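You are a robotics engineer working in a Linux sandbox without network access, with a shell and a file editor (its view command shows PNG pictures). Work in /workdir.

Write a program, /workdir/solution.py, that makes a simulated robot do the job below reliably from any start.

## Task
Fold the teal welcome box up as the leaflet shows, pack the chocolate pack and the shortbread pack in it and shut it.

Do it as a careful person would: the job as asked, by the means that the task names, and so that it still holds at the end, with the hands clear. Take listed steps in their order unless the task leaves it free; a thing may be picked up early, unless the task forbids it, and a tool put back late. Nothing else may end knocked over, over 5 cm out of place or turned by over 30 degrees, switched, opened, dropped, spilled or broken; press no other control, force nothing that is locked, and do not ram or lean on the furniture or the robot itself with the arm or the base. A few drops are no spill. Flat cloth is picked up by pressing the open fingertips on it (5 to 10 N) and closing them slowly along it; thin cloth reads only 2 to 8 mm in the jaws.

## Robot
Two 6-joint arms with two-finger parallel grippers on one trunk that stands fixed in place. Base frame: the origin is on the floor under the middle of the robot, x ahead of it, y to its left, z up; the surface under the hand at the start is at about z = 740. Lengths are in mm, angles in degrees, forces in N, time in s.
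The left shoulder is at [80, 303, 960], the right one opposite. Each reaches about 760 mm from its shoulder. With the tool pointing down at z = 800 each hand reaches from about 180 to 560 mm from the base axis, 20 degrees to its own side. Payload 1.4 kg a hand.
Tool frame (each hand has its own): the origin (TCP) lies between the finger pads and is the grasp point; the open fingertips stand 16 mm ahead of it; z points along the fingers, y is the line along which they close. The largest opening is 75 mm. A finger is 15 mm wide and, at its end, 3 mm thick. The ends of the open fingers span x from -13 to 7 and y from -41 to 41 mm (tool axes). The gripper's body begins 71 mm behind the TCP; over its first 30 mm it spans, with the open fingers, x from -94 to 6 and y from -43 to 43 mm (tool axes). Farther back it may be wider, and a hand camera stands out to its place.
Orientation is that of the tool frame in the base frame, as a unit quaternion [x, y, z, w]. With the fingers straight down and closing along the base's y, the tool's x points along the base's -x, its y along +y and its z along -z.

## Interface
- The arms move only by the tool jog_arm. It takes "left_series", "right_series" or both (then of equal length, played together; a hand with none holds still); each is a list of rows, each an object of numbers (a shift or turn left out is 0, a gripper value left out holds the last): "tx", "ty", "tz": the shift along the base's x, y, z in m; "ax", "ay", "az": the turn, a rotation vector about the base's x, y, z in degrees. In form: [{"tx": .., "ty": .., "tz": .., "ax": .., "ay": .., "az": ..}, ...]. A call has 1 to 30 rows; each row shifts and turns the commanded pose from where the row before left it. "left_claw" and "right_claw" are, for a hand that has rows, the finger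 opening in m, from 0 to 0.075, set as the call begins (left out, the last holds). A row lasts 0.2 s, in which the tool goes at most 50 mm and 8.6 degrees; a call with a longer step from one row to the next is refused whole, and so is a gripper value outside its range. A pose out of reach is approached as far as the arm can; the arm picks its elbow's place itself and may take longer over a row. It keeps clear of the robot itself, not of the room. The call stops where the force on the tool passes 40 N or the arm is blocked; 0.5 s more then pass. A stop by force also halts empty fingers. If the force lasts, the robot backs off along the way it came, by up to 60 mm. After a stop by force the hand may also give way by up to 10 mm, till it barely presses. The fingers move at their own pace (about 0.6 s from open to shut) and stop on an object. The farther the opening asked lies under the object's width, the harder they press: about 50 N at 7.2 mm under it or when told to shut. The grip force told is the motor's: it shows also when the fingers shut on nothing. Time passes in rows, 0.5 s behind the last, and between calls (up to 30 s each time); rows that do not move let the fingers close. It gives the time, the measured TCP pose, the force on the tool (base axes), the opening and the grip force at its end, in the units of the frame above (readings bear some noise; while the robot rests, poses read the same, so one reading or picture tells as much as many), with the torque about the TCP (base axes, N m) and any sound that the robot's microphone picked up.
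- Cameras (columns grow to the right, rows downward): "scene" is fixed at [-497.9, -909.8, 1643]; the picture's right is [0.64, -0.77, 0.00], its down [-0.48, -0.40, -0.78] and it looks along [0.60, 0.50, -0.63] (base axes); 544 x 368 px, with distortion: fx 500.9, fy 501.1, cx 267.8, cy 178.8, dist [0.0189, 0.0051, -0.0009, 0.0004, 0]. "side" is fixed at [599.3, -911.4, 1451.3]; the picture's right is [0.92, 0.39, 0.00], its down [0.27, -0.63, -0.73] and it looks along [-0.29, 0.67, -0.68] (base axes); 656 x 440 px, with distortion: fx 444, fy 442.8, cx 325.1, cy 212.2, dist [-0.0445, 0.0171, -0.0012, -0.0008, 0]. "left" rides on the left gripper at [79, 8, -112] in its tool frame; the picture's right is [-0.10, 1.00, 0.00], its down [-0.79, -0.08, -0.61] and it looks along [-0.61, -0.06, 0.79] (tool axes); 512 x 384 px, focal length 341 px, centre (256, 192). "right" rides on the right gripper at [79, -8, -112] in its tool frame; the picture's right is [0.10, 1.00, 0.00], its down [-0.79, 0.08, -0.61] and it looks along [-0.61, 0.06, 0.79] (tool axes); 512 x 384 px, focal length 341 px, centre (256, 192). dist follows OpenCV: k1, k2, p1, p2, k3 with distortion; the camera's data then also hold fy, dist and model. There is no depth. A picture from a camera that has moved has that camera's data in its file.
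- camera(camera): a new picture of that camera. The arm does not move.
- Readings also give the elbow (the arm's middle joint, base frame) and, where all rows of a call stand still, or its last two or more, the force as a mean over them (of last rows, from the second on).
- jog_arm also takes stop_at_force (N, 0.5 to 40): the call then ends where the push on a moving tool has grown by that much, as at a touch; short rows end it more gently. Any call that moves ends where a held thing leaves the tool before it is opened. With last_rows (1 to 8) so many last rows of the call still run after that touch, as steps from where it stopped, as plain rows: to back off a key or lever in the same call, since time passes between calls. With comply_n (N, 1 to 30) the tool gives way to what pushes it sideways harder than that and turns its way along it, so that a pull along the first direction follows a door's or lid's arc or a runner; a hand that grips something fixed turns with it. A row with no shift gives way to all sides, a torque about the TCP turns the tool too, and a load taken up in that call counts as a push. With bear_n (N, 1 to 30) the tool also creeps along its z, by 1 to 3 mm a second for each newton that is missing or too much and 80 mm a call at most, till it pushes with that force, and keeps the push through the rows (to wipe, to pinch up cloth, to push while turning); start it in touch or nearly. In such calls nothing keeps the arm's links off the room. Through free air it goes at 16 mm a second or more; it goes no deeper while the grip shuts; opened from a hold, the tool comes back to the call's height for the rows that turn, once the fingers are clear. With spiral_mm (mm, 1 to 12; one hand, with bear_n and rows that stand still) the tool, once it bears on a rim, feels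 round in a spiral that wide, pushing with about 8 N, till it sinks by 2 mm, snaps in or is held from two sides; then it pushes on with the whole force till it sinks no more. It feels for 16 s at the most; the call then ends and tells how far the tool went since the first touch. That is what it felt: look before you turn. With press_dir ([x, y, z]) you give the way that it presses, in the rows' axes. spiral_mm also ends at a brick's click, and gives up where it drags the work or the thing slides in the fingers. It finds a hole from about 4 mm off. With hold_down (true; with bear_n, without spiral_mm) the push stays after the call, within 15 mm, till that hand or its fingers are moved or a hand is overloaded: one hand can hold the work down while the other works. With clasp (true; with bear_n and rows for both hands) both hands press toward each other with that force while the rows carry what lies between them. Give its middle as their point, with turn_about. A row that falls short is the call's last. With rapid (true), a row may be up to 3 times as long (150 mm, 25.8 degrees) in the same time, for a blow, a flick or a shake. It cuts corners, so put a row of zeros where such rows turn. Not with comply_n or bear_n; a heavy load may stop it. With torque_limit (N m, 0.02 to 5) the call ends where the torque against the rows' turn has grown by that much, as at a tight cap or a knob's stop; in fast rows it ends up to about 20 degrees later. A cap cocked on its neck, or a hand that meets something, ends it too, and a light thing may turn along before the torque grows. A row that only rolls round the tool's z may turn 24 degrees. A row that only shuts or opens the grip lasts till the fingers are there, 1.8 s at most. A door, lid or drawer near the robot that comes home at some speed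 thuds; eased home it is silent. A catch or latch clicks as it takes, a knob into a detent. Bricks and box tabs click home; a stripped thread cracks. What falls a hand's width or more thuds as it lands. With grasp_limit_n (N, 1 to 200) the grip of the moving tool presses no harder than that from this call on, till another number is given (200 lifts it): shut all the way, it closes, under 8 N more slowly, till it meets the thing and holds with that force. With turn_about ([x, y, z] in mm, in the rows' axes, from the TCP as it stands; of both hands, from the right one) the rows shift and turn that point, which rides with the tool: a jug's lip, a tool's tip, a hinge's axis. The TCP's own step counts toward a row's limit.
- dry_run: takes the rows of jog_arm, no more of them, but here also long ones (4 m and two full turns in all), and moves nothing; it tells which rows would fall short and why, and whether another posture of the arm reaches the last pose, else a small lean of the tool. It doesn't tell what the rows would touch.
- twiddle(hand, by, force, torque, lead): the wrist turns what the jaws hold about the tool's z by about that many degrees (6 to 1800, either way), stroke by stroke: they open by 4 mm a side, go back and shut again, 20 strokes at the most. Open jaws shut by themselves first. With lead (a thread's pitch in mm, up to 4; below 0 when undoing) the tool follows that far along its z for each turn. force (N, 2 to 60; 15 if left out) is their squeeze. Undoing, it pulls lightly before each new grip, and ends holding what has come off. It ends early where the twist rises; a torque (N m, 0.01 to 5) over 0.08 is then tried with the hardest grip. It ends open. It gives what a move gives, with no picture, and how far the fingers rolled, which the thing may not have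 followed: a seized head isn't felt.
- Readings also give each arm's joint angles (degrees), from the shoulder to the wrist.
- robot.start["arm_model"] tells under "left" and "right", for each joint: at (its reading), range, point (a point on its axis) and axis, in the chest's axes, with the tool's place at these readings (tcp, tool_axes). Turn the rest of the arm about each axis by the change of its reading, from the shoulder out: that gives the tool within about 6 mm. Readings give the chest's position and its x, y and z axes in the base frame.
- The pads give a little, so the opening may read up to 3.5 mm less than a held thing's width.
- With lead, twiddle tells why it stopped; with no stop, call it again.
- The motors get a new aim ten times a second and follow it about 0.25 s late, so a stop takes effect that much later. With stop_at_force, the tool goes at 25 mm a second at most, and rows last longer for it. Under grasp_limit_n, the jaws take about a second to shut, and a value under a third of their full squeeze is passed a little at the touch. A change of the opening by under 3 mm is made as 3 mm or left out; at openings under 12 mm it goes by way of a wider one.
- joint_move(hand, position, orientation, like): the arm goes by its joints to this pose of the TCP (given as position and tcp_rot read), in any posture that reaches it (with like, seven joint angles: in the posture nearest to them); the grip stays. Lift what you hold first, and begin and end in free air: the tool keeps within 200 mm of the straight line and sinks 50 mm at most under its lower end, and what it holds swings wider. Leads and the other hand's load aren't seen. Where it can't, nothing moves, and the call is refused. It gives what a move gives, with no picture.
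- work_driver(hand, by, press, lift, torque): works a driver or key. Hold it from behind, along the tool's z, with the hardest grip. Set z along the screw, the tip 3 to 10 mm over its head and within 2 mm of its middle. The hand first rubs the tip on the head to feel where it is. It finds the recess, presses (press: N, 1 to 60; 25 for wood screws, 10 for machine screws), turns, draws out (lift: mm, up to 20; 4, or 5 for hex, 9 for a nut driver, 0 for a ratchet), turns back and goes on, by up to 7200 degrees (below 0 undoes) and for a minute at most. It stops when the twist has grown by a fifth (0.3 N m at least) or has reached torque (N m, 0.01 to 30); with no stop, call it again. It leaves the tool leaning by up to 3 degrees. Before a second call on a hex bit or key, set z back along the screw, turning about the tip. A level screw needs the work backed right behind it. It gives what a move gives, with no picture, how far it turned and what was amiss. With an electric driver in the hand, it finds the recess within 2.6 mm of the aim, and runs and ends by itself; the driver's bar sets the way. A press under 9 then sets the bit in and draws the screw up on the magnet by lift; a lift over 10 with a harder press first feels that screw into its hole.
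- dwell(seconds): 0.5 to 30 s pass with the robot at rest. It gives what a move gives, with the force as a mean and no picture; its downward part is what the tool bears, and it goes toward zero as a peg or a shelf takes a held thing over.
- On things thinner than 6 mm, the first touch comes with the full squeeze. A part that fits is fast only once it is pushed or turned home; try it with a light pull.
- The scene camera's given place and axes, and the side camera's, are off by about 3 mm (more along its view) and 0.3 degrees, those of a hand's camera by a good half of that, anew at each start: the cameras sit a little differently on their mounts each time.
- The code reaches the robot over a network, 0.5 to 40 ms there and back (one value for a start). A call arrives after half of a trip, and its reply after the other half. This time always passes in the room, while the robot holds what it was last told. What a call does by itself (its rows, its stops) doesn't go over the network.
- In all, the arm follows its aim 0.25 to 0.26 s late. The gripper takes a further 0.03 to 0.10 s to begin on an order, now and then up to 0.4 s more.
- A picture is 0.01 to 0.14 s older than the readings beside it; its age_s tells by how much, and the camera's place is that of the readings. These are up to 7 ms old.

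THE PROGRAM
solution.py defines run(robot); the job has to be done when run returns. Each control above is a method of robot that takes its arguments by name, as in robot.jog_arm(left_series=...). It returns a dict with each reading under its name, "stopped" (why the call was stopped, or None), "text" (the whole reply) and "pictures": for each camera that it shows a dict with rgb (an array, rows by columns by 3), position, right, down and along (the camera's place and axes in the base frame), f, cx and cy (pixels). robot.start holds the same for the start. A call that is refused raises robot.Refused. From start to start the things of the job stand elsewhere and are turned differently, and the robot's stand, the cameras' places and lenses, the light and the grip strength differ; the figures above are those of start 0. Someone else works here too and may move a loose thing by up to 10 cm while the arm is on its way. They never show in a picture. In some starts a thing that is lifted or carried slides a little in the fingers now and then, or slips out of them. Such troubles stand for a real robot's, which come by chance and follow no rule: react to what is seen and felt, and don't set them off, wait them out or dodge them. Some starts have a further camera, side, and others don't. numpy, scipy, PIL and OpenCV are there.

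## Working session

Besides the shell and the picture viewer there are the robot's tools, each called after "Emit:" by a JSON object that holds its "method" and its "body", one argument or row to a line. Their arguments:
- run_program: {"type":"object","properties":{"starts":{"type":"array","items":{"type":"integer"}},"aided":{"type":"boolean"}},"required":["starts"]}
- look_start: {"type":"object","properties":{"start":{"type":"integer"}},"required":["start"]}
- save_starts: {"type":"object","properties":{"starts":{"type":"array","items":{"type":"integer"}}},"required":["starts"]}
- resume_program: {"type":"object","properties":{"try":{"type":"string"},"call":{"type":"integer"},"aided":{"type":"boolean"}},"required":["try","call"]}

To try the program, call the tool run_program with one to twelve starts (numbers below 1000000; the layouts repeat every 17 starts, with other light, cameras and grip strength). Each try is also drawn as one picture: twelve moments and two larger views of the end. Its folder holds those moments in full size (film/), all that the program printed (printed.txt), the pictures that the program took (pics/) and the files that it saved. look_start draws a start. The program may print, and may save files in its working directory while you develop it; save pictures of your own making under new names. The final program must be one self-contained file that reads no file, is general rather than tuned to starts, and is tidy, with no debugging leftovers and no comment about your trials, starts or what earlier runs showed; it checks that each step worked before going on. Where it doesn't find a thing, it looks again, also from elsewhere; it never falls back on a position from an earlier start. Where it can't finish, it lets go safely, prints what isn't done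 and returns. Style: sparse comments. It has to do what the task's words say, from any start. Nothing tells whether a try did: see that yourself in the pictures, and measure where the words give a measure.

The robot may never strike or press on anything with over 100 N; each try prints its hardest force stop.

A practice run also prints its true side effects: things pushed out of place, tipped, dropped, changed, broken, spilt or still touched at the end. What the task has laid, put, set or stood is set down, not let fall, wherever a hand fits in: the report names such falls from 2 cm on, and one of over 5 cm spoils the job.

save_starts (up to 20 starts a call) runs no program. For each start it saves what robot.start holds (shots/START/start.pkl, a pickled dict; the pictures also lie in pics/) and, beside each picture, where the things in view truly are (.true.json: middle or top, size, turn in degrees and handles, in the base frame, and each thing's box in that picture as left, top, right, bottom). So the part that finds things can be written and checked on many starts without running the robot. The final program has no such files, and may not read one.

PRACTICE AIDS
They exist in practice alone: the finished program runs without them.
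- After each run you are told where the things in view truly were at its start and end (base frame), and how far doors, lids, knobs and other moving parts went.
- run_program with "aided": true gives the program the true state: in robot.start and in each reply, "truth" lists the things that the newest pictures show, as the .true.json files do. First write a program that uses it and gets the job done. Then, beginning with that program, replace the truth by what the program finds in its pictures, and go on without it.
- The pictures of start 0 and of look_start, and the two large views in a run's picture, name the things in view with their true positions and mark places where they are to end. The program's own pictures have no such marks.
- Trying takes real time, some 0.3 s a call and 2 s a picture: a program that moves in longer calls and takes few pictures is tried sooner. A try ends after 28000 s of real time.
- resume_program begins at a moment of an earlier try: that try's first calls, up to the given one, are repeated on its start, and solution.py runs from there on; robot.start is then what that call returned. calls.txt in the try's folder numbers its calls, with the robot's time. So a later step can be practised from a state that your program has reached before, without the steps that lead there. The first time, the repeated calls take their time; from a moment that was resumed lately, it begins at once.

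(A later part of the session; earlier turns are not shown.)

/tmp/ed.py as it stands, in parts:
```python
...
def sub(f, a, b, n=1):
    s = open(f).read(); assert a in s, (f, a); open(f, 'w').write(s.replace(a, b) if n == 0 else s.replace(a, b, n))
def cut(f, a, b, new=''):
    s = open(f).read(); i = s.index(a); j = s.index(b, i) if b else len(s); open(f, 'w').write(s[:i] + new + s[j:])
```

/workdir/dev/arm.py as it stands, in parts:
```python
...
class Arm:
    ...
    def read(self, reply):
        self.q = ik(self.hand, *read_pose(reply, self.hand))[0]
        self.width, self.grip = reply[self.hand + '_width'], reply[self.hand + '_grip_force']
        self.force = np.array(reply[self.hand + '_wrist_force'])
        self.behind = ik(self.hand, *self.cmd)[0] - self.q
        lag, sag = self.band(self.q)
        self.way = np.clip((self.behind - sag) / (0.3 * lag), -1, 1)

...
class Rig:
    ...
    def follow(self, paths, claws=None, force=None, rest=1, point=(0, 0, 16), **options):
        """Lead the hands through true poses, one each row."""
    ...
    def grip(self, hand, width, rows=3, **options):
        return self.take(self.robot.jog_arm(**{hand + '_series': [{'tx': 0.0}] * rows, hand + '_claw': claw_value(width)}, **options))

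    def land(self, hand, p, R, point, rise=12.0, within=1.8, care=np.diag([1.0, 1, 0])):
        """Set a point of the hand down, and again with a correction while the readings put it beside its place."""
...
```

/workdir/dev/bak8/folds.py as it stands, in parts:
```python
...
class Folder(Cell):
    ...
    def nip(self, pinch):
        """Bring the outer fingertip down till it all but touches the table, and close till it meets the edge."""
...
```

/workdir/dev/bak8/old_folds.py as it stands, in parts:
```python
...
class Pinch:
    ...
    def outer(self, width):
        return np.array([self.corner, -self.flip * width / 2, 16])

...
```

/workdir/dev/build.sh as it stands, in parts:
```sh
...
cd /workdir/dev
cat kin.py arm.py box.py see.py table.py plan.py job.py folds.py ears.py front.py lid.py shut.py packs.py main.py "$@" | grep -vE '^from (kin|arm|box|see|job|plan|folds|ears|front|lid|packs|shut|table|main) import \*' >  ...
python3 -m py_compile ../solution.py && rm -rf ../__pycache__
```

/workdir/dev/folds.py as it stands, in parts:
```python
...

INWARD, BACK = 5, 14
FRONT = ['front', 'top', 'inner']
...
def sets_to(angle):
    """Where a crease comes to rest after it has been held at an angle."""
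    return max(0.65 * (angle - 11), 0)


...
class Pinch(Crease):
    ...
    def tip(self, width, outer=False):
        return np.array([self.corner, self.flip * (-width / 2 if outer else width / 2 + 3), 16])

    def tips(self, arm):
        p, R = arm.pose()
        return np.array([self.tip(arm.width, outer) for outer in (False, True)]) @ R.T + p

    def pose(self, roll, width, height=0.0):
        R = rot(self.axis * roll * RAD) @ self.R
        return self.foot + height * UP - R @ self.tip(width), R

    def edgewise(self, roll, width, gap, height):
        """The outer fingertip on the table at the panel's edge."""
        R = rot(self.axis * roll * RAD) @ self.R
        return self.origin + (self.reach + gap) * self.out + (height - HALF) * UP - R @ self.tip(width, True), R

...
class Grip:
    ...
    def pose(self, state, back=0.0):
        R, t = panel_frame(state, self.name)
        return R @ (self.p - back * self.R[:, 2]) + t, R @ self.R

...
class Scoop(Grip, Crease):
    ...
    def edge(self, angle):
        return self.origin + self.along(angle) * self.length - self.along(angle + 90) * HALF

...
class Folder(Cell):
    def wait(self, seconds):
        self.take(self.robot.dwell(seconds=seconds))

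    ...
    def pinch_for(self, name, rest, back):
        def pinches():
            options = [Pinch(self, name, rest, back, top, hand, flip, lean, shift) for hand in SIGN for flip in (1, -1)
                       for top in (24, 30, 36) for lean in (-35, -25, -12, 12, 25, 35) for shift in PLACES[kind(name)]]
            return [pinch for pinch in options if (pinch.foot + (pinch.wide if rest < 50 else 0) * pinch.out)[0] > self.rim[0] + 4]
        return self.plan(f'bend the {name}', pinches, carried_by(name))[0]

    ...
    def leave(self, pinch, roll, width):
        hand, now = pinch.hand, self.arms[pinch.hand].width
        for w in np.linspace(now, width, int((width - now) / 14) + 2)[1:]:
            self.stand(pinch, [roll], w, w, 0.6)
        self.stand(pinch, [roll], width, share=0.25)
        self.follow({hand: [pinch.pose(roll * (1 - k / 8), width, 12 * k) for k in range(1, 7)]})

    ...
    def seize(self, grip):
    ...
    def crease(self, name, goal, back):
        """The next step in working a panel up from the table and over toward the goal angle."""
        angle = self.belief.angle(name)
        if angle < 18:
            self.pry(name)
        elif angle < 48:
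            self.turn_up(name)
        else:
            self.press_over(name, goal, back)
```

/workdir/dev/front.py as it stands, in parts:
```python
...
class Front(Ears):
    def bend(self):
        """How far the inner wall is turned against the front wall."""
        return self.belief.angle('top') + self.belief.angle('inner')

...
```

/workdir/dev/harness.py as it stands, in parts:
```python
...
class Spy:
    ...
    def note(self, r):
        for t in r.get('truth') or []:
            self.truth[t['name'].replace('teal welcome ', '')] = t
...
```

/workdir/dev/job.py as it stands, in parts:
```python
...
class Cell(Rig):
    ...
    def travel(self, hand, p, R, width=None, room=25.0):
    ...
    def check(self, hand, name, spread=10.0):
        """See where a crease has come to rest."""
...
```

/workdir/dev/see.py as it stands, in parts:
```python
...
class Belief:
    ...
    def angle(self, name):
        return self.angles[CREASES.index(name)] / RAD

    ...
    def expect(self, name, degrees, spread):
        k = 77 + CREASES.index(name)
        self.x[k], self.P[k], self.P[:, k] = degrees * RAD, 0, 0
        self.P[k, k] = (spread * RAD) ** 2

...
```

```bash
cd /workdir/dev; cat ears.py front.py lid.py main.py xb.py x21.py
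```

```text
from folds import *


class Ears(Folder):
    def twists(self, name, hand, shift, radii, leans):
        """Grips from the upper end of a panel's crease, which turn it over by the wrist."""
        low, down = self.belief.angle(name), -np.sign(Crease(self.belief.state, name, 0).axis[2])
        return [Grip(self, name, hand, flip, down * (90 - lean), shift, radii[flip * down > 0],
                     [({}, 0, 0), ({name: high}, 0, 8), ({name: sets_to(high) + 3}, 0, 0)], abs(lean) / 200 + (142 - high) / 40)
                for flip in (1, -1) for high in (142, 132, 115, 95, 75, 60) for lean in leans if sets_to(high) > low + 4]

    def fold_ear(self, name):
        hand = 'left' if 'front' in name else 'right'
        spots = [(x, y) for x in (-40, 40) for y in (-106, -50, 50, 106, 190)]
        self.work(f'turn the {name}', lambda: self.twists(name, hand, 117 if '+' in name else -117, {True: 37, False: 26}, range(-30, 46, 15)),
                  carried_by('side' + name[-1]), lambda: self.weights(OTHER[hand], spots, 10))
        return self.check(hand, name)
from ears import *


class Roll(Crease):
    """One fingertip pushes the inner wall over and down; then the other backs the front wall and the jaws close."""
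    reach, wide = 36.0, 54.0

    def __init__(self, cell, hand, flip, lean, tilt):
        super().__init__(cell.belief.state, 'front', 0)
        self.hand, self.flip, self.tilt, self.options = hand, flip, tilt, (hand, flip, lean, tilt)
        self.R = frame(-UP + np.tan(lean * RAD) * self.axis, -flip * self.out)
        self.tip = np.array([lowest_corner(self.R, [0])[0], flip * self.wide / 2, 16])
        self.start = cell.belief.angle('front'), cell.belief.angle('top') + cell.belief.angle('inner')
        self.cost = abs(lean) / 200 + abs(tilt - 30) / 60

    def touch(self, front, bend, gap=0.0):
        reach = np.interp(front, (40, 90), (24, self.reach))
        return (self.origin + 49.2 * self.along(front) + 6.7 * self.along(front + np.clip(bend - 8, 0, 90)) +
                reach * self.along(front + bend) - (HALF + gap) * self.along(front + bend + 90))

    def pose(self, front, bend, gap=0.0):
        R = rot(-self.axis * self.tilt * np.clip((125 - bend) / 65, 0, 1) * RAD) @ self.R
        return self.touch(front, bend, gap) - R @ self.tip, R

    def clamp(self, width, inside, height=18.0):
        """The inner fingertip so far inside the front wall's crease."""
        return self.origin - inside * self.out + height * UP - self.R @ [self.tip[0], self.flip * width / 2, 16], self.R

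    def outline(self, shared=False):
        return [(*self.pose(*self.start, 30), self.wide, 0 * UP), (*self.clamp(12, 10), 12, -3 * UP)] + [
            (*self.pose(90, bend), self.wide, -12 * UP) for bend in (60, 95, 140)]


class Press:
    """Both open fingertips pressing on top of the front wall, over its tabs."""

    def __init__(self, cell, hand, flip, lean):
        self.hand, self.width, self.push, self.options = hand, 60, -22 * UP, (hand, flip, lean)
        self.R = frame(-UP + np.tan(lean * RAD) * cell.way(0, 1), flip * cell.way(1, 0))
        self.tip = lowest_corner(self.R, [0]) if abs(lean) > 5 else np.array([0, 0, 16.0])
        self.p = cell.spot(0, -78.1, 52.2) - self.R @ self.tip
        self.cost = give(cell, hand, (self.p, self.R), self.push) / 300

    def outline(self):
        return [(self.p, self.R, self.width, self.push), (self.p + 60 * UP, self.R, self.width, 0 * UP)]


class Front(Ears):
    def bend(self):
        """How far the inner wall is turned against the front wall."""
        return self.belief.angle('top') + self.belief.angle('inner')

    def start_front(self):
        """Tip the blank by a side, so that a finger gets under the inner wall, and give that its first bend."""
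        hand = self.work('bend the inner wall', lambda: [
            Scoop(self, 'top', self.bend(), 'left', flip, lean, shift,
                  [({'top': low, 'roll': 12}, 0, 0), ({'top': 80}, 0, 8), ({'top': sets_to(80) + 3}, 0, 0)], abs(lean) / 200 + low / 60 - shift / 200)
            for flip in (1, -1) for low in (45, 55, 65) for lean in range(-45, 46, 15) for shift in (0, 25)],
            FRONT, lambda: self.props('right', ['side+'], 0, roll=12))
        return self.check(hand, 'top')

    def raise_front(self):
        """Carry the front wall up by the inner wall's edge, and then bend it well over at its top."""
        hand = self.work('raise the front', lambda: [
            Scoop(self, 'top', self.bend(), 'left', flip, lean, 0,
                  [({'top': low, 'inner': 0}, 0, 0), ({'top': 77}, 0, 0), ({'front': 90, 'top': 12}, 3, 7), ({'front': 50, 'top': 52}, 0, 0),
                   ({'front': 26, 'top': high}, -2, 8), ({'front': 40, 'top': 62, 'inner': 5}, 0, 0)], abs(lean) / 200 + (low - high) / 60, 4)
            for flip in (1, -1) for low in (65, 72) for high in (109, 116, 122) for lean in range(-45, 46, 15)],
            FRONT, lambda: self.weights('right', [(x, y) for x in (-30, 0, 30) for y in (-25, 0, 20)], 16))
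        return self.check(hand, 'front')

    def seat_front(self):
        """Press the rolled wall down till its tabs click into their slots."""
        press, _ = self.plan('press the front wall home', lambda: [
            Press(self, hand, flip, lean) for hand in SIGN for flip in (1, -1) for lean in (-20, -10, 0, 10, 20)], NAMES)
        hand = press.hand
        self.travel(hand, press.p + 30 * UP, press.R, press.width)
        self.land(hand, press.p, press.R, press.tip)
        for force in (5, 10, 15, 20, 24):
            self.follow({hand: [(press.p, press.R, -force * UP)]}, point=press.tip)
            self.note(f'press {force}', hand, self.arms[hand].force, self.heard)
            if self.locked() and force > 12:
                break
        self.wait(4)
        self.unhold(press)
        self.locate(hand)

    def locked(self):
        return self.heard.count('click') > 1

    def roll_front(self):
        roll, hold = self.plan('roll the inner wall in', lambda: [
            Roll(self, 'left', flip, lean, tilt) for flip in (1, -1) for lean in range(-30, 31, 15) for tilt in (28, 35)],
            NAMES, lambda: self.weights('right', [(x, y) for x in (-40, 0, 40) for y in (50, 106, 160)], 14))
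        hand, (front, bend), arm = roll.hand, roll.start, self.arms[roll.hand]
        self.travel(hand, *roll.pose(front, bend, 30), roll.wide)
        self.go(hand, *roll.pose(front, bend, 4), 10)
        for a in (0, 0.25, 0.5, 0.75):
            self.follow({hand: [roll.pose(front + (90 - front) * t, bend + (80 - bend) * t) for t in np.linspace(a, a + 0.25, 4)]})
            p, R = arm.pose()
            self.note('over', None, self.in_box(p + R @ roll.tip))
        force = 2.0
        for bend in (92, 104, 116, 128, 140):
            way = roll.along(bend + 180)
            for _ in range(7):
                self.follow({hand: [(*roll.pose(90, bend), force * way)]}, point=roll.tip)
                p, R = arm.pose()
                short = (roll.touch(90, bend) - p - R @ roll.tip) @ way
                self.note(f'roll {bend}', None, self.in_box(p + R @ roll.tip), f'f {force:.1f} short {short:.0f}', self.heard)
                force = np.clip(force + np.clip(short / 5, -3, 2.5), 0, 18)
                if short < 5:
                    break
        inside = (roll.origin - p - R @ roll.tip) @ roll.out
        for width in (47, 40, 33, 27, 21, 15, 10):
            inside = min(inside - 0.5, width - HALF)
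            self.follow({hand: [(*roll.clamp(width, inside), -3 * UP)]}, {hand: width})
            self.note(f'clamp {width}', hand, arm.grip, self.heard)
        self.grip(hand, 5)
        self.note('squeeze', hand, arm.grip, self.heard)
        self.wait(4)
        self.grip(hand, arm.width + 14)
        self.note('open', hand, arm.grip, self.heard)
        self.go(hand, *roll.clamp(10, 8.5, 125), 12)
        self.unhold(hold)
        self.note('off', hand)
        for name in FRONT + ['side+', 'side-', 'front ear+', 'front ear-']:
            self.belief.expect(name, 90, 4)
        self.check(hand, 'front', 4)
from front import *

LID = carried_by('back')


class Lay:
    """Shut fingertips that push the open lid down onto the table."""
    hand = 'right'

    def __init__(self, cell, turn, lean):
        self.state, self.options, ahead = cell.belief.state, (turn, lean), cell.belief.place[2] / RAD + 180
        self.angles = {name: cell.belief.angle(name) for name in ('back', 'lid')}
        self.R = leaning(ahead + turn, lean, ahead + 180)
        self.cost = abs(lean - 10) / 100 + abs(turn) / 300

    def pose(self, share, gap=0.0, force=0.0):
        R, t = panel_frame(shaped(self.state, {name: share * angle for name, angle in self.angles.items()}), 'lid')
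        return R @ [0, 205, HALF + gap] + t - self.R @ lowest_corner(self.R, (-3, 3)), self.R, -force * UP

    def outline(self, shared=False):
        return [(*self.pose(*stage)[:2], 0, 0 * UP) for stage in ((1, 35), (0, 0), (0, 80))]


class Lid(Front):
    def swing(self):
        """The lid's angle from the table behind the box."""
        return self.belief.angle('back') + self.belief.angle('lid')

    def steadying(self):
        return self.props('left', ['front'], 8)

    def raise_back(self):
        """Roll the tray over its back edge, so that the table folds the back wall up against it."""
        grip, _ = self.plan('roll the tray over', lambda: [
            Grip(self, 'front', 'right', flip, lean, shift, 22, [({}, 0, 0), ({'pitch': -high}, 0, 0), ({'pitch': 0, 'back': sets_to(high)}, 0, 0)],
                 abs(lean) / 200 + abs(shift) / 500 - high / 40)
            for flip in (1, -1) for lean in range(-45, 46, 15) for shift in (0, -25, 25) for high in (60, 70, 80, 88)], FRONT)
        hand, (p, R) = grip.hand, grip.pose(grip.states[0])
        if self.seize(grip):
            self.follow({hand: [(*grip.pose(state), -5 * UP) for state in grip.steps(1, 1.5)]}, point=(self.spot(0, 81.5) - p) @ R)
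            self.note('roll', hand, np.degrees(rotvec(self.arms[hand].pose()[1] @ R.T)))
            self.wait(9)
            self.follow({hand: [grip.pose(state) for state in grip.steps(2)]})
            self.belief.assume(grip.states[-1])
            self.belief.expect('lid', self.belief.angle('lid'), 3)
        self.release(grip, grip.states[0])
        return self.check(hand, 'back')

    def lift_lid(self):
        """Carry the back wall upright by the lid's flap, and fold the flap in if it is not yet."""
        def grips():
            rest = self.belief.angle('flap')
            ends = [[({'back': back, 'flap': high}, 0, 8), ({'back': 40, 'flap': sets_to(high) + 3}, 0, 0)]
                    for back, high in ((35, 110), (25, 110), (25, 95))] if rest < 44 else [[({'back': 36}, 0, 0)]]
            return [Scoop(self, 'flap', rest, 'right', flip, lean, shift,
                          [({'flap': low}, 0, 0), ({'back': 50, 'flap': rest}, 0, 0), ({'back': top}, 0, 8), ({'back': 50}, 0, 0)] + end,
                          abs(lean) / 200 + (low - top - sum(end[0][0].values())) / 60 + abs(shift) / 1000)
                    for flip in (1, -1) for lean in range(-45, 46, 15) for shift in (0, -25, 25)
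                    for low in (max(rest, 20), max(rest + 12, 40)) for top in (90, 76, 62) for end in ends]
        hand = self.work('take hold of the flap', grips, ['flap'] if self.swing() > 12 else LID[::-1], self.steadying)
        self.check(hand, 'back')
        return self.check(hand, 'flap')

    def fold_wing(self, name):
        hand = self.work(f'turn the {name}', lambda: [
            Scoop(self, name, self.belief.angle(name), 'right', flip, lean, shift,
                  [({name: low}, 0, 0), ({name: high}, 0, 9), ({name: sets_to(high) + 4}, 0, 0)], abs(lean) / 200 + (low - high) / 60 + abs(shift - 222) / 200)
            for flip in (1, -1) for low in (50, 60) for high in (98, 110, 125) for lean in range(-75, 76, 15) for shift in (222, 245)],
            [name], self.steadying)
        self.check(hand, 'back')
        return self.check(hand, name)

    def lay_lid(self):
        """Lay the lid back on the table, where its wings can be creased hard."""
        lay, hold = self.plan('lay the lid down', lambda: [Lay(self, turn, lean) for turn in (-45, 0, 45) for lean in (0, 10, 20, 30)],
                              LID, self.steadying)
        self.travel(lay.hand, *lay.pose(1, 35)[:2], 0)
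        self.follow({lay.hand: [lay.pose(1, 10)] + [lay.pose(share) for share in np.linspace(1, 0, 12)] + [lay.pose(0, 0, 4)]})
        self.wait(10)
        self.follow({lay.hand: [lay.pose(0, gap) for gap in (0, 10, 30, 60, 80)]})
        self.unhold(hold)
        self.belief.expect('lid', 0, 2)
        self.belief.expect('back', 0, 3)
        return self.check(lay.hand, 'back')
from packs import *

# ---------------------------------------------------------------- the job

EARS = ['front ear+', 'front ear-', 'back ear+', 'back ear-']


class Job(Packer):
    def explore(self):
        """Find the leaflet and the blank, calibrate both arms on the blank, and find the table's rim and the packs."""
        fixed = [name for name in ('scene', 'side') if name in self.robot.start['pictures']]
        views = [self.belief.view(name, self.robot.start['pictures'][name]) for name in fixed]
        for tries in range(4):
            self.belief = Belief(self.arms, self.packs)
            for hand, sign in SIGN.items():
                if tries:
                    self.travel(hand, np.array([290, (380 - 90 * tries + 60) * sign, 1050]), leaning(0, 10, 180 - 25 * sign), 75)
                    views.append(self.belief.view(hand, self.picture(hand)))
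                else:
                    self.park(hand)
            views += [self.belief.view(name, self.picture(name)) for name in fixed]
            leaflet, match = find_leaflet(views)
            self.fixtures = surface(leaflet_corners(leaflet if match > 0.25 else np.array([520, -150, 0.0])), 12)
            self.belief.place[:], share = find_blank(views)
            self.note('found', None, leaflet, round(match, 2), self.belief.place, round(share, 2))
            if share > 0.45 and all(self.calibrate(hand) for hand in SIGN):
                break
            views = views[-len(fixed):]
        else:
            raise Trouble('the blank is not to be seen')
        self.look('scene')
        views = [self.peer('right', (300, -120), 340, OVERVIEW)]
        self.park('right')
        views += [self.peer('left', at, 340, OVERVIEW) for at in ((290, 130), (400, 400), (560, 130))]
        views = [view for view in views if view]
        self.rim = find_rim(views)
        if self.rim is None:
            raise Trouble('the table is not to be seen')
        self.note('rim', None, self.rim)
        for name in PACKS:
            if self.sight_pack(name, views) < 0.8:
                self.spot_pack(name)

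    def calibrate(self, hand):
        self.park(OTHER[hand])
        seen = 0
        for tries in range(12):
            seen += self.survey(hand)
            if seen == 6:
                return True
            if tries > seen + 1:
                self.belief.loosen(8, 3)
                self.look('scene')
        return False

    def next_step(self):
        """What the box needs next: where it should stand for that, the work, and the panel that is worked on."""
        angle = self.belief.angle
        if not self.locked():
            if self.bend() > 150:
                return None, self.seat_front, None
            for name, x in (('side-', 368), ('side+', 428)):
                if angle(name) < 74:
                    return (x, -20, 180), lambda: self.crease(name, 140, 32), name
            for name in EARS:
                if angle(name) < 72:
                    return (395, -20, 180), lambda: self.fold_ear(name), name
            if self.bend() < 18:
                return (395, -20, 180), self.start_front, 'top'
            return (395, -20, 180), self.raise_front if angle('front') < 25 or self.bend() < 45 else self.roll_front, 'front'
        if self.swing() > 174:
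            return None
        if angle('flap') < 44:
            return (400, 10, 180), self.lift_lid if self.swing() > 12 or angle('flap') > 30 else self.raise_back, 'back'
        for name, place in (('wing+', (420, 20, 187)), ('wing-', (400, 30, 162))):
            if angle(name) < 48:
                return (place, lambda: self.fold_wing(name), name) if self.swing() > 15 else (None, self.lift_lid, 'back')
        for name in ('wing-', 'wing+'):
            if angle(name) < 84:
                return ((400, 10, 175), lambda: self.press_over(name, 150, 34), name) if self.swing() < 6 else (None, self.lay_lid, 'back')
        if self.swing() < 15:
            return (400, 10, 180), self.lift_lid, 'back'
        for name in sorted(PACKS, key=lambda name: name in self.loose()):
            if not self.stowed(name):
                return (400, 10, 180), lambda: self.stow(name), None
        return (400, 10, 180), self.close, 'back'

    def withdraw(self):
        """Let go of whatever the hands hold, and take them clear."""
        for hand in ('right', 'left'):
            arm = self.arms[hand]
            for tries in range(4):
                try:
                    self.sync(arm)
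                    if arm.grip > 5 and arm.width > 40 and not tries:
                        p, R = arm.pose()
                        self.go(hand, np.r_[p[:2], TABLE + 18], R, 6)
                    if tries or arm.width > 40 and arm.grip > 5 or self.space(hand).gaps(arm.q, arm.width)[0] < 25:
                        if arm.grip > 1:
                            self.grip(hand, arm.width + 20)
                        p, R = arm.pose()
                        self.go(hand, p + 40 * (UP if tries else -R[:, 2]), R, 10)
                    self.park(hand)
                    break
                except Trouble as trouble:
                    self.note('withdraw', None, trouble)
        self.belief.tilt = np.zeros(2)

    def recover(self, name):
        self.withdraw()
        self.belief.loosen(10, 4, 4)
        if name:
            self.check('left' if name in FRONT + EARS[:2] else 'right', name, 20)
        else:
            self.locate('left')

    def finish(self, until=lambda: False):
        troubles, name = 0, False
        for _ in range(90):
            try:
                if name is not False:
                    self.recover(name)
                name = None
                if not self.locked():
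                    self.clear_table()
                step = self.next_step()
                if step is None or until():
                    return
                place, work, panel = step
                if place:
                    self.bring(*place)
                name = panel
                work()
                name = False
                save(self, self.robot.n)
            except Trouble as trouble:
                self.note('TROUBLE', None, trouble)
                troubles += 1
                if troubles > TROUBLES:
                    raise
        raise Trouble('the work takes too many steps')


TROUBLES = 3
def _note(self, tag, P=None, *more):
    s = ''
    if hasattr(P, 'foot'):
        A = self.arms[P.hand]; t = P.tips(A) - P.origin
        s = f"in {t[0] @ P.out:.1f} {t[0][2]:.1f} out {t[1] @ P.out:.1f} {t[1][2]:.1f} w {A.width} g {A.grip} F {A.force[2]:.0f}"
    elif isinstance(P, str):
        A = self.arms[P]; p, R = A.pose(); s = f'tip {self.in_box(p + 16 * R[:, 2])} w {A.width}'
    log(self.robot.n, tag, s, *more, self.robot.tell())
Cell.note = _note
def tell_angles(J, guess={}):
    for n, a in (guess if MOCK else J.robot.angles()).items(): J.belief.expect(n, a, 1.5)
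_check = Cell.check
def _told_check(J, hand, name, spread=10.0):
    if MOCK: J.survey(hand); return J.belief.angle(name)
    n = J.robot.n; _check(J, hand, name, spread)
    log('   seen', name, round(J.belief.angle(name)), 'true', round(J.robot.angles().get(name, -99)), 'in', J.robot.n - n)
    return J.belief.angle(name)
Cell.check = _told_check
def begin(robot):
    robot = Spy(robot); J = Job(robot); robot.job = J
    return J
def resume(robot, path):
    J = load(Job, robot, '/workdir/runs/' + path)
    for a in J.arms.values():
        if not MOCK and a.hand + '_position' in robot.start: a.read(robot.start)
    return J
def guarded(J, f):
    import traceback, time
    t = time.process_time()
    try: f()
    except Trouble as e: log('END', e)
    except Exception: log(traceback.format_exc())
    finally: log('cpu', round(time.process_time() - t), 'calls', J.robot.n, 'time', J.robot.t); finish(J)
def run(robot):
    J = begin(robot)
    def f():
        J.explore(); save(J, 'cal'); J.finish()
    guarded(J, f)
```

```bash
cd /workdir/dev; grep -n "def pry" -A32 ../runs/069_start4/solution.py; grep -n "def nip" -A22 ../runs/069_start4/solution.py; cat harness.py
```

```text
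1740:    def pry(self, name):
1741-        """Pinch a lying panel between its edge and its crease, and roll it up till it keeps a bend."""
1742-        pinch = self.pinch_for(name, max(self.belief.angle(name), 0), 8)
1743-        arm = self.arms[pinch.hand]
1744-        self.anchor(pinch)
1745-        roll, claw = self.nip(pinch)
1746-        pinch.foot = pinch.foot + pinch.out * ((pinch.tips(arm)[0] - pinch.foot) @ pinch.out)
1747-        trace = []
1748-        for k, ahead in enumerate(np.linspace(roll + 2, pinch.top, 9)):
1749-            if arm.grip < 1.5:
1750-                break
1751-            roll = ahead
1752-            self.stand(pinch, [roll - 2 * (k > 0), roll], arm.width)
1753-            while k == 0 and 3 < arm.grip < 10 and arm.width > pinch.reach:
1754-                claw -= 3.1
1755-                self.grip(pinch.hand, claw, 2)
1756-            trace.append(f'{arm.width:.0f}/{arm.grip:.0f}')
1757-        self.note(f' roll {roll:.0f}', None, *trace)
1758-        self.wait(6 if roll > 10 else 0.5)
1759-        self.leave(pinch, roll, claw + 12)
1760-        self.belief.expect(name, sets_to(pinch.rest + roll), 10)
1761-        return self.check(pinch.hand, name)
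1762-
1763-    def seize(self, grip):
1764-        hand, (first, *others) = grip.hand, grip.approach()
1765-        self.travel(hand, *first, grip.opening)
1766-        for pose in others:
1767-            self.go(hand, *pose, 7)
1768-        if isinstance(grip, Scoop):
1769-            width = min(grip.depth * np.tan((grip.low - grip.rest) * RAD) + 18, 56) if grip.rest < grip.low else 30
1770-            self.follow({hand: [grip.behind(grip.rest, width, grip.depth + 1, 3)]}, {hand: width})
1771-            self.follow({hand: [grip.behind(a, 3, grip.depth + 2) for a in np.linspace(grip.rest, grip.low, 3)]}, {hand: 0}, rest=2)
1772-        else:
1709:    def nip(self, pinch):
1710-        """Bring the outer fingertip down till it all but touches the table, and close till it meets the edge."""
1711-        arm, roll, claw, drop = self.arms[pinch.hand], 2.0, pinch.wide, 1.6
1712-        for _ in range(26):
1713-            before = pinch.tips(arm)
1714-            missing = drop - before[0, 2] + before[1, 2]
1715-            if missing > 0.25 and claw == pinch.wide and roll > -9 or missing < -1.2 and claw == pinch.wide:
1716-                roll -= np.sign(missing) * np.clip(0.8 * abs(missing), 0.5, 2)
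1717-                self.stand(pinch, [roll], claw)
1718-                continue
1719-            claw -= 3.1
1720-            self.stand(pinch, [roll] * 2, claw, claw)
1721-            inner, outer = (pinch.tips(arm) - before) @ pinch.out
1722-            self.note(' nip', pinch, round(roll, 1))
1723-            if arm.grip > 5:
1724-                return roll, claw
1725-            if inner > 0.5 - outer or claw < pinch.reach - 6:
1726-                drop += 1 if claw < pinch.reach - 6 else -0.9
1727-                roll, claw = roll + 2.5, pinch.wide
1728-                self.stand(pinch, [roll] * 2, claw, claw)
1729-                if abs((pinch.tips(arm)[0] - pinch.foot) @ pinch.out) > 5:
1730-                    break
1731-        return roll, claw


import pickle as _pk, copy as _cp, os as _os
np.set_printoptions(precision=1, suppress=True, linewidth=200)
_LOG = open('log.txt', 'w'); MOCK = bool(_os.environ.get('MOCK'))
def log(*a):
    print(*a, file=_LOG, flush=True)
class Spy:
    def __init__(self, robot, n=0):
        self._r, self.n, self.start, self.Refused = robot, n, robot.start, robot.Refused
        self.truth, self.trace, self.job, self.t, self.loud, self.said = {}, [], None, 0, 0, {}
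        self.note(robot.start)
    def note(self, r):
        for t in r.get('truth') or []:
            self.truth[t['name'].replace('teal welcome ', '')] = t
    def __getattr__(self, name):
        f = getattr(self._r, name)
        def call(**k):
            r = f(**k); self.n += 1; self.note(r); self.t = r.get('time', self.t)
            extra = [l for l in r['text'].split('\n') if l and not l.startswith(('stops so far', 'time', 'left_', 'right_', 'chest', 'right joints', 'left joints', 'taken', 'stops so far'))]
            if extra:
                self.loud = getattr(self, 'loud', 0) + 1 if 'out of reach' in extra[0] else 0
                if self.loud < 4: log('   !', self.n, name, ' | '.join(extra).replace('out of reach, approached as far as the arm can', 'short')[:260])
            self.trace.append((self.n, name, k, {a: b for a, b in r.items() if a != 'pictures'}, {h: (a.cmd, a.push.copy(), a.synced) for h, a in self.job.arms.items()} if self.job else None))
            return r
        return call
    SHORT = {'right side': 'side+', 'left side': 'side-', 'right front ear': 'front ear+', 'left front ear': 'front ear-', 'right back ear': 'back ear+', 'left back ear': 'back ear-', 'front wall': 'front', 'wall top': 'top', 'inner wall': 'inner', 'back wall': 'back', 'lid': 'lid', 'lid flap': 'flap', 'right lid wing': 'wing+', 'left lid wing': 'wing-'}
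    def angles(self):
        return {s: self.truth['box ' + n]['now'] for n, s in self.SHORT.items() if 'box ' + n in self.truth}
    def pack_error(self, name, pack):
        t = self.truth.get(name + ' pack')
        if not t or not pack: return '-'
        return f"err {(pack.centre - t['centre']).round(0)} {(pack.yaw / RAD - t['yaw'] + 90) % 180 - 90:.0f} true {t['centre']} y{t['yaw']:.0f} t{t['tilt']}"
    def tell(self):
        b = self.truth.get('box')
        if not b: return ''
        return f"T {b['centre'][0]:.0f},{b['centre'][1]:.0f} y{b['yaw']:.0f} " + (f"z{b['centre'][2]:.0f} t{b['tilt']} " if b['tilt'] or b['centre'][2] > 743 else '') + self.news()
    def news(self):
        out = {k: v for k, v in self.angles().items() if abs(v - self.said.get(k, 0)) > 1.6}; self.said.update(out)
        return ' '.join(f"{k.replace('ront ','').replace('ack ','')}={v:.0f}" for k, v in out.items())
def save(job, tag, say=True):
    d = {'arms': {h: dict(a.__dict__) for h, a in job.arms.items()}, 'x': job.belief.x, 'P': job.belief.P, 'n': job.robot.n, 'truth': job.robot.truth,
         'job': {k: v for k, v in job.__dict__.items() if k not in ('arms', 'belief', 'robot', 'packs')}, 'packs': {n: dict(p.__dict__) for n, p in job.packs.items()}}
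    _pk.dump(d, open(f'ck_{tag}.pkl', 'wb'))
    if say: log('== checkpoint', tag, 'call', job.robot.n, 't', job.robot.t)
def load(cls, robot, path):
    d = _pk.load(open(path, 'rb')); job = cls.__new__(cls); job.__dict__.update(d['job'])
    job.robot = Spy(robot, d['n']); job.robot.truth = {**d['truth'], **job.robot.truth}; job.robot.job = job; job.arms = {}
    for h, a in d['arms'].items():
        job.arms[h] = Arm.__new__(Arm); job.arms[h].__dict__.update({k: v for k, v in a.items() if not hasattr(Arm, k)})
    job.packs = {}
    for n, p in d.get('packs', {}).items(): job.packs[n] = Pack.__new__(Pack); job.packs[n].__dict__.update(p)
    job.rim = getattr(job, 'rim', np.array([150, 500.])); job.belief = Belief(job.arms, job.packs); job.belief.x, job.belief.P = d['x'], d['P']
    if MOCK: robot.adopt(job)
    return job
def finish(job):
    _pk.dump(job.robot.trace, open('trace.pkl', 'wb'))

_look = Cell.look
def _logged_look(self, name, *sweep):
    if MOCK: return True
    pic = self.picture(name)
    _pk.dump((name, pic, {h: dict(a.__dict__) for h, a in self.arms.items()}, self.belief.x.copy(), self.belief.P.copy(), dict(self.robot.truth)), open(f'v{self.robot.n:03d}.pkl', 'wb'))
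    v, share = self.belief.update(name, pic, *sweep)
    log('look', self.robot.n, name, round(share, 2), self.belief.place[:2], round(self.belief.place[2] / RAD, 1), 'err', ' '.join(f"{k.replace('ront ','').replace('ack ','')}{self.belief.angle(k) - v:+.0f}" for k, v in self.robot.angles().items() if abs(self.belief.angle(k) - v) > 2.5), '|', self.robot.tell())
    return share > SURE
Cell.look = _logged_look
def snap(self, name):
    if MOCK: return
    pic = self.picture(name)
    _pk.dump((name, pic, {h: dict(a.__dict__) for h, a in self.arms.items()}, self.belief.x.copy(), self.belief.P.copy(), dict(self.robot.truth)), open(f'v{self.robot.n:03d}.pkl', 'wb'))
Cell.snap = snap
```

```bash
cd /workdir/dev; ls ../runs | tail -20; for r in 071 073 074; do echo == $r; ./G ${r}_start4 130 '^look'; done
```

```text
062_start10
063_start10
064_start10
065_start10
066_start10
067_start10
068_start0
068_start12
068_start4
069_start11
069_start13
069_start2
069_start4
069_start7
069_start8
070_start4
071_start4
072_start4
073_start4
074_start4
== 071
142 bend the side- ('right', 1, -12, 35, 36, 20) None 1 372,-21 y-179 
144 down in -16.9 11.4 out 57.2 0.7 w 71.9 g 0.0 F 5 372,-21 y-179 
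145 edge in -20.3 7.7 out 54.5 -0.0 w 72.2 g 0.2 F 10 372,-21 y-179 
146 load 0.3 in -24.9 4.9 out 49.7 -1.7 w 71.9 g 0.0 F 15 372,-21 y-179 
148 load 0.55 in -23.5 -0.5 out 48.0 -4.8 w 68.7 g 0.2 F 20 372,-21 y-179 
150 load 0.8 in -22.6 -1.9 out 46.1 -5.1 w 65.8 g 1.9 F 24 373,-21 y-179 
152 load 1 in -19.2 -0.4 out 47.0 -3.4 w 63.2 g 3.1 F 21 374,-21 y-179 
154 load 1 in -21.8 -2.5 out 43.5 -3.6 w 62.3 g 13.9 F 26 374,-21 y-179 side-=2
155 roll 19 in -24.0 -3.0 out 36.6 16.5 w 60.6 g 2.5 F 25 21.8 374,-21 y-179 side-=20
156 roll 28 in -25.5 -3.3 out 29.7 24.7 w 58.9 g 0.0 F 23 21.8 374,-21 y-179 side-=6
 seen side- 6 true 6 in 2
cpu 2 calls 162 time 294.9
== 073
142 bend the side- ('right', 1, -12, 35, 36, 17) None 0.96 372,-21 y-179 
145 down in -17.8 9.5 out 53.7 0.8 w 69.0 g 0.1 F 7 372,-21 y-179 
146 load 0 in -21.8 6.9 out 50.1 -0.9 w 69.3 g 1.9 F 11 372,-21 y-179 
147 load 0.3 in -24.1 2.8 out 47.9 -3.8 w 69.3 g 1.3 F 15 372,-21 y-179 
148 load 0.55 in -24.3 -0.1 out 47.5 -5.2 w 69.0 g 0.7 F 20 372,-21 y-179 
150 load 0.7 in -22.2 -2.1 out 47.4 -6.2 w 66.7 g 3.2 F 24 373,-21 y-179 
152 load 0.85 in -17.5 -0.3 out 49.5 -4.0 w 64.1 g 3.6 F 20 374,-21 y-179 
154 load 0.85 in -16.9 -0.6 out 46.3 -4.6 w 60.3 g 0.4 F 20 371,-21 y-179 
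156 load 1 in -17.7 -2.3 out 45.2 -5.5 w 60.0 g 13.7 F 24 371,-21 y-179 
157 roll 22 in -21.5 -2.4 out 35.6 19.3 w 58.0 g 4.0 F 19 18 371,-21 y-179 side-=30
158 roll 36 in -21.5 -3.5 out 27.0 30.6 w 56.3 g 0.0 F 18 18 371,-21 y-179 side-=9
159 held in -21.2 -3.5 out 27.1 30.9 w 56.3 g 0.0 F 17 371,-21 y-179 
 seen side- 8 true 9 in 2
cpu 2 calls 165 time 290.6
== 074
142 bend the side- ('right', 1, -12, 35, 36, 14) None 0.91 372,-21 y-179 
145 down in -13.8 8.9 out 54.5 0.7 w 65.8 g 0.0 F 5 372,-21 y-179 
146 load 0 in -17.5 6.3 out 51.5 -0.8 w 66.4 g 1.6 F 10 372,-21 y-179 
147 load 0.3 in -19.7 2.3 out 49.1 -3.7 w 66.1 g 0.6 F 15 372,-21 y-179 
148 load 0.55 in -19.9 -0.3 out 49.1 -5.0 w 66.1 g 0.5 F 20 372,-21 y-179 
150 load 0.7 in -17.9 -1.7 out 48.5 -5.6 w 63.5 g 3.0 F 23 373,-21 y-179 
152 load 0.85 in -14.1 -0.2 out 49.7 -3.7 w 60.9 g 2.8 F 20 374,-21 y-179 
154 load 0.85 in -10.6 -0.3 out 49.7 -3.7 w 57.4 g 5.3 F 20 373,-21 y-179 
156 load 1 in -11.8 -2.2 out 48.0 -5.1 w 56.8 g 15.6 F 23 373,-21 y-179 
157 roll 17 in -15.1 -2.3 out 41.0 13.8 w 55.4 g 8.7 F 21 12 373,-21 y-179 side-=23
158 roll 26 in -13.3 -2.8 out 34.5 19.3 w 49.6 g 0.0 F 18 12 370,-21 y-179 side-=6
159 held in -13.1 -2.8 out 34.6 19.4 w 49.6 g 0.0 F 18 370,-21 y-179 
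 seen side- 5 true 6 in 2
cpu 1 calls 165 time 289.4
```

```bash
cd /workdir/dev; for s in 2 4 7 11 13 8; do echo == $s; ./G 069_start$s 170 '^look| nip|checkpoint' | grep -E "bend the side| roll [0-9-]+ .*/|seen side|hold of the side" | head -24; done
```

```text
== 2
111 bend the side- ('right', 1, -12, 35, 36, 8) None 1 378,-33 y176 
128 roll 14 56/12 56/10 56/9 53/0 378,-33 y176 
 seen side- 0 true 0 in 2
150 bend the side- ('right', 1, -12, 35, 36, 8) None 1 372,-24 y178 
167 roll 23 54/14 53/13 53/12 53/10 53/9 50/0 373,-24 y178 side-=5
 seen side- 4 true 5 in 2
173 bend the side- ('right', 1, -12, 35, 36, 8) None 1 372,-24 y178 
191 roll 27 53/10 53/10 52/8 52/6 52/5 52/3 51/1 372,-24 y178 side-=37
 seen side- 17 true 17 in 2
197 bend the side- ('right', 1, -12, 35, 36, 8) None 1 372,-24 y178 
218 roll 27 47/7 47/6 46/5 46/4 46/3 46/2 46/1 371,-24 y178 side-=48
 seen side- 24 true 24 in 2
224 take hold of the side- ('right', 1, -30, 35, {'side-': 140}) None 1 371,-24 y178 
 seen side- 82 true 82 in 2
244 bend the side+ ('right', -1, 25, 0, 36, 8) None 1 427,-17 y180 
262 roll 17 50/11 50/9 50/8 50/8 48/0 425,-17 y180 
 seen side+ 0 true 0 in 2
268 bend the side+ ('right', -1, 25, 0, 36, 8) None 1 424,-17 y180 
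284 roll 12 53/11 53/10 53/9 51/0 422,-17 y-180 
 seen side+ 0 true 0 in 2
290 bend the side+ ('right', -1, 25, 0, 36, 8) None 1 421,-18 y-180 
308 roll 17 50/10 50/10 50/9 50/9 48/0 419,-18 y-180 
 seen side+ 1 true 0 in 2
322 bend the side+ ('right', -1, 25, 0, 36, 8) None 1 428,-15 y-180 
== 4
119 bend the side- ('right', 1, -25, 0, 36, 8) None 1 372,-21 y-179 
136 roll 14 50/11 50/10 50/9 47/0 372,-21 y-179 
 seen side- -3 true 0 in 2
142 bend the side- ('right', 1, -25, 0, 36, 8) None 1 372,-21 y-179 
156 roll 14 53/10 53/10 52/9 50/0 372,-21 y-179 
 seen side- -1 true 0 in 2
162 bend the side- ('right', 1, -25, 0, 36, 8) None 1 372,-21 y-179 
176 roll 14 53/12 53/10 53/10 51/0 372,-21 y-179 
 seen side- 0 true 0 in 2
182 bend the side- ('right', 1, -25, 0, 36, 8) None 1 372,-21 y-179 
195 roll 10 53/12 53/10 52/1 372,-21 y-179 side-=5
 seen side- 0 true 0 in 2
201 bend the side- ('right', 1, -25, 0, 36, 8) None 1 372,-21 y-179 
215 roll 14 53/11 53/11 52/10 50/0 372,-21 y-179 
 seen side- 0 true 0 in 2
221 bend the side- ('right', 1, -25, 0, 36, 8) None 1 372,-21 y-179 
235 roll 0 45/1 372,-21 y-179 
 seen side- 0 true 0 in 2
241 bend the side- ('right', 1, -25, 0, 36, 8) None 1 372,-21 y-179 
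257 roll 14 50/11 50/10 50/10 48/0 372,-21 y-179 
 seen side- -1 true 0 in 2
263 bend the side- ('right', 1, -25, 0, 36, 8) None 1 372,-21 y-179 
279 roll 14 49/7 48/6 48/6 47/0 372,-21 y-179 
 seen side- -1 true 0 in 2
== 7
150 bend the side- ('left', -1, 12, -35, 36, 8) None 1 336,-26 y-170 
167 roll 18 50/11 50/10 50/9 49/8 48/0 337,-26 y-170 
 seen side- 1 true 1 in 2
240 bend the side- ('right', 1, -12, 35, 36, 8) None 0.96 350,-24 y-175 
255 roll 10 48/3 48/2 47/0 349,-24 y-175 side-=2
 seen side- 1 true 2 in 2
292 bend the side- ('left', -1, 25, 0, 36, 8) None 1 352,-24 y-176 
309 roll 9 46/5 46/6 44/0 352,-24 y-176 side-=0
 seen side- 0 true 1 in 4
346 bend the side- ('right', 1, -12, 35, 36, 8) None 0.93 353,-24 y-177 
366 roll 27 53/11 52/10 52/9 52/8 52/7 52/5 50/0 353,-24 y-177 side-=9
 seen side- 8 true 9 in 2
372 bend the side- ('left', -1, 25, 0, 36, 8) None 1 353,-24 y-177 
 seen side- 20 true 20 in 2
401 take hold of the side- ('left', -1, 30, -35, {'side-': 140}) None 0.94 354,-24 y-177 
 seen side- 82 true 82 in 2
423 bend the side+ ('right', -1, 25, 0, 36, 8) None 1 422,-19 y-180 
 seen side+ 0 true 1 in 2
440 bend the side+ ('right', -1, 25, 0, 36, 8) None 1 422,-19 y-180 
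456 roll 18 53/13 53/12 52/10 52/10 50/0 421,-19 y-180 
 seen side+ 1 true 0 in 2
462 bend the side+ ('right', -1, 25, 0, 36, 8) None 1 420,-19 y-180 
478 roll 18 49/7 49/6 49/5 48/5 47/0 420,-19 y-180 
 seen side+ 1 true 1 in 2
== 11
110 bend the side- ('right', 1, -12, 35, 36, 8) None 1 372,-27 y179 
132 roll 36 50/14 50/13 50/11 50/10 49/9 49/8 49/6 48/5 48/4 371,-27 y179 side-=41
 seen side- 19 true 20 in 2
138 take hold of the side- ('right', 1, -30, 35, {'side-': 140}) None 1 371,-28 y179 
 seen side- 82 true 82 in 4
160 bend the side+ ('right', -1, 25, 0, 36, 8) None 1 428,-19 y-180 
 seen side+ 0 true 0 in 2
181 bend the side+ ('right', -1, 25, 0, 36, 8) None 1 430,-21 y-180 
200 roll -4 51/1 427,-22 y-179 
 seen side+ 1 true 0 in 2
206 bend the side+ ('right', -1, 25, 0, 36, 8) None 1 429,-22 y-180 
 seen side+ 0 true 0 in 2
236 bend the side+ ('right', -1, 25, 0, 36, 8) None 1 428,-22 y180 
 seen side+ 1 true 0 in 2
259 bend the side+ ('right', -1, 25, 0, 36, 8) None 1 428,-24 y180 
 seen side+ 0 true 0 in 2
280 bend the side+ ('right', -1, 25, 0, 36, 8) None 1 430,-26 y-180 
300 roll 6 46/7 45/2 45/0 426,-27 y-180 
 seen side+ 0 true 0 in 2
306 bend the side+ ('right', -1, 25, 0, 36, 8) None 1 425,-27 y-179 
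 seen side+ 0 true 0 in 2
326 bend the side+ ('right', -1, 25, 0, 36, 8) None 1 425,-29 y-179 
 seen side+ 0 true 0 in 2
345 bend the side+ ('right', -1, 25, 0, 36, 8) None 1 423,-30 y-179 
== 13
132 bend the side- ('right', 1, -12, 35, 36, 8) None 1 375,-27 y178 
149 roll 27 57/15 57/13 57/12 56/11 56/8 55/6 53/0 375,-27 y178 side-=18
 seen side- 10 true 11 in 2
155 bend the side- ('right', 1, -12, 35, 36, 8) None 1 373,-27 y178 
173 roll 32 53/13 53/12 52/10 52/9 52/7 51/5 51/2 50/0 373,-27 y178 side-=49
 seen side- 24 true 25 in 2
179 take hold of the side- ('right', 1, -30, 35, {'side-': 140}) None 1 373,-28 y178 
 seen side- 81 true 82 in 4
201 bend the side+ ('right', -1, 25, 0, 36, 8) None 1 427,-17 y-180 
225 roll 36 49/9 49/8 49/7 49/6 48/6 48/5 48/3 48/2 48/1 423,-18 y-180 side+=39
 seen side+ 19 true 18 in 2
231 take hold of the side+ ('right', -1, 45, -35, {'side+': 140}) None 0.81 422,-18 y-179 
 seen side+ 29 true 28 in 2
251 take hold of the side+ ('left', 1, -45, 0, {'side+': 130}) None 1 426,-18 y180 
 seen side+ 75 true 75 in 2
== 8
115 bend the side- ('right', 1, -35, 0, 36, 8) None 1 369,-18 y-177 
133 roll 27 54/15 54/15 54/14 53/12 53/10 53/8 51/0 369,-17 y-177 side-=8
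 seen side- 7 true 8 in 2
139 bend the side- ('right', 1, -35, 0, 36, 8) None 1 369,-17 y-177 
160 roll 36 53/15 52/14 52/12 52/10 52/8 51/6 51/3 50/2 50/0 370,-16 y-177 side-=51
 seen side- 26 true 26 in 2
166 take hold of the side- ('left', -1, 45, -35, {'side-': 130}) None 1 371,-15 y-177 
 seen side- 76 true 76 in 4
194 bend the side- ('right', 1, -25, 0, 36, 32) None 1 364,-17 y-180 
 seen side- 79 true 80 in 2
234 bend the side+ ('right', -1, 35, 0, 36, 8) None 1 423,-14 y-180 
 seen side+ 1 true 0 in 2
249 bend the side+ ('right', -1, 35, 0, 36, 8) None 1 425,-11 y180 
270 roll 36 51/17 50/16 50/15 50/14 50/12 50/10 49/9 48/2 48/2 425,-10 y179 side+=41
 seen side+ 19 true 19 in 2
276 take hold of the side+ ('right', -1, 15, 0, {'side+': 110}) None 1 425,-10 y180 
 seen side+ 62 true 62 in 7
293 bend the side+ ('right', -1, 35, 0, 36, 32) None 0.97 430,-11 y178 
 seen side+ 81 true 80 in 2
```

```bash
cd /workdir/dev; cat /tmp/ed.py; cat > /tmp/e.py <<'E'
exec(open('/tmp/ed.py').read())
cut('folds.py', "    def pry(self, name):", "    def seize(self, grip):", '''    def nip(self, pinch):
        """Stand the outer fingertip on the table, hand the weight over to the inner one, and close on the panel's edge."""
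        hand, arm, claw = pinch.hand, self.arms[pinch.hand], pinch.wide

        def bear(roll, share, load=1.0):
            point = pinch.tip(claw, True) + share * (pinch.tip(claw) - pinch.tip(claw, True))
            self.follow({hand: [pinch.edgewise(roll, claw, 0, -1)] * 2}, force={hand: load * pinch.push - INWARD * pinch.out}, rest=0, point=point)
            self.note(f' load {share}', pinch)
        self.travel(hand, *pinch.edgewise(-7, claw, 6, pinch.rise), claw)
        self.land(hand, *pinch.edgewise(-7, claw, 6, 0), pinch.tip(claw, True), care=np.outer(pinch.out, pinch.out))
        for stage in ((-6, 0, 0.2), (-5, 0.3, 0.5), (-4, 0.55, 0.8), (-4, 0.7)):
            bear(*stage)
        while claw > pinch.reach - 1 and (arm.grip < 9 or arm.width > pinch.reach + 6):
            claw -= 3.1
            self.grip(hand, claw, 1)
            bear(-4, 0.85)
        bear(-3, 1)
        pinch.foot = pinch.foot + pinch.out * ((pinch.tips(arm)[0] - pinch.foot) @ pinch.out)
        return claw

    def pry(self, name):
        """Pinch a lying panel between its edge and its crease, and roll it up till it keeps a bend."""
        pinch = self.pinch_for(name, max(self.belief.angle(name), 0), BACK)
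        hand, arm = pinch.hand, self.arms[pinch.hand]
        claw, width, roll = self.nip(pinch), arm.width, -3
        for ahead in np.linspace(20, pinch.top, 4):
            if arm.grip < 3:
                break
            self.follow({hand: [pinch.pose(step, width, -1) for step in np.linspace(roll, ahead, int((ahead - roll) / 4) + 2)[1:]]},
                        force={hand: pinch.push - INWARD * pinch.out}, rest=0, point=pinch.tip(width))
            roll = ahead
            self.note(f' roll {roll:.0f}', pinch)
        self.wait(6 if roll > 0 else 0.5)
        self.note(' held', pinch)
        pinch.foot = pinch.foot + pinch.out * ((pinch.tips(arm)[0] - pinch.foot) @ pinch.out)
        self.leave(pinch, roll, claw + 14)
        self.belief.expect(name, sets_to(pinch.rest + roll), 10)
        return self.check(hand, name)

''')
sub('folds.py', "INWARD, BACK = 5, 14", "INWARD, BACK = 5, 12")
sub('folds.py', "if angle < 18:", "if angle < 22:")
E
python3 /tmp/e.py; ./X 069_start2/ck_268.pkl "J.pry('side+'); J.pry('side+')"
```

```text
import os
os.chdir('/workdir/dev')
def sub(f, a, b, n=1):
    s = open(f).read(); assert a in s, (f, a); open(f, 'w').write(s.replace(a, b) if n == 0 else s.replace(a, b, n))
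def cut(f, a, b, new=''):
    s = open(f).read(); i = s.index(a); j = s.index(b, i) if b else len(s); open(f, 'w').write(s[:i] + new + s[j:])
```

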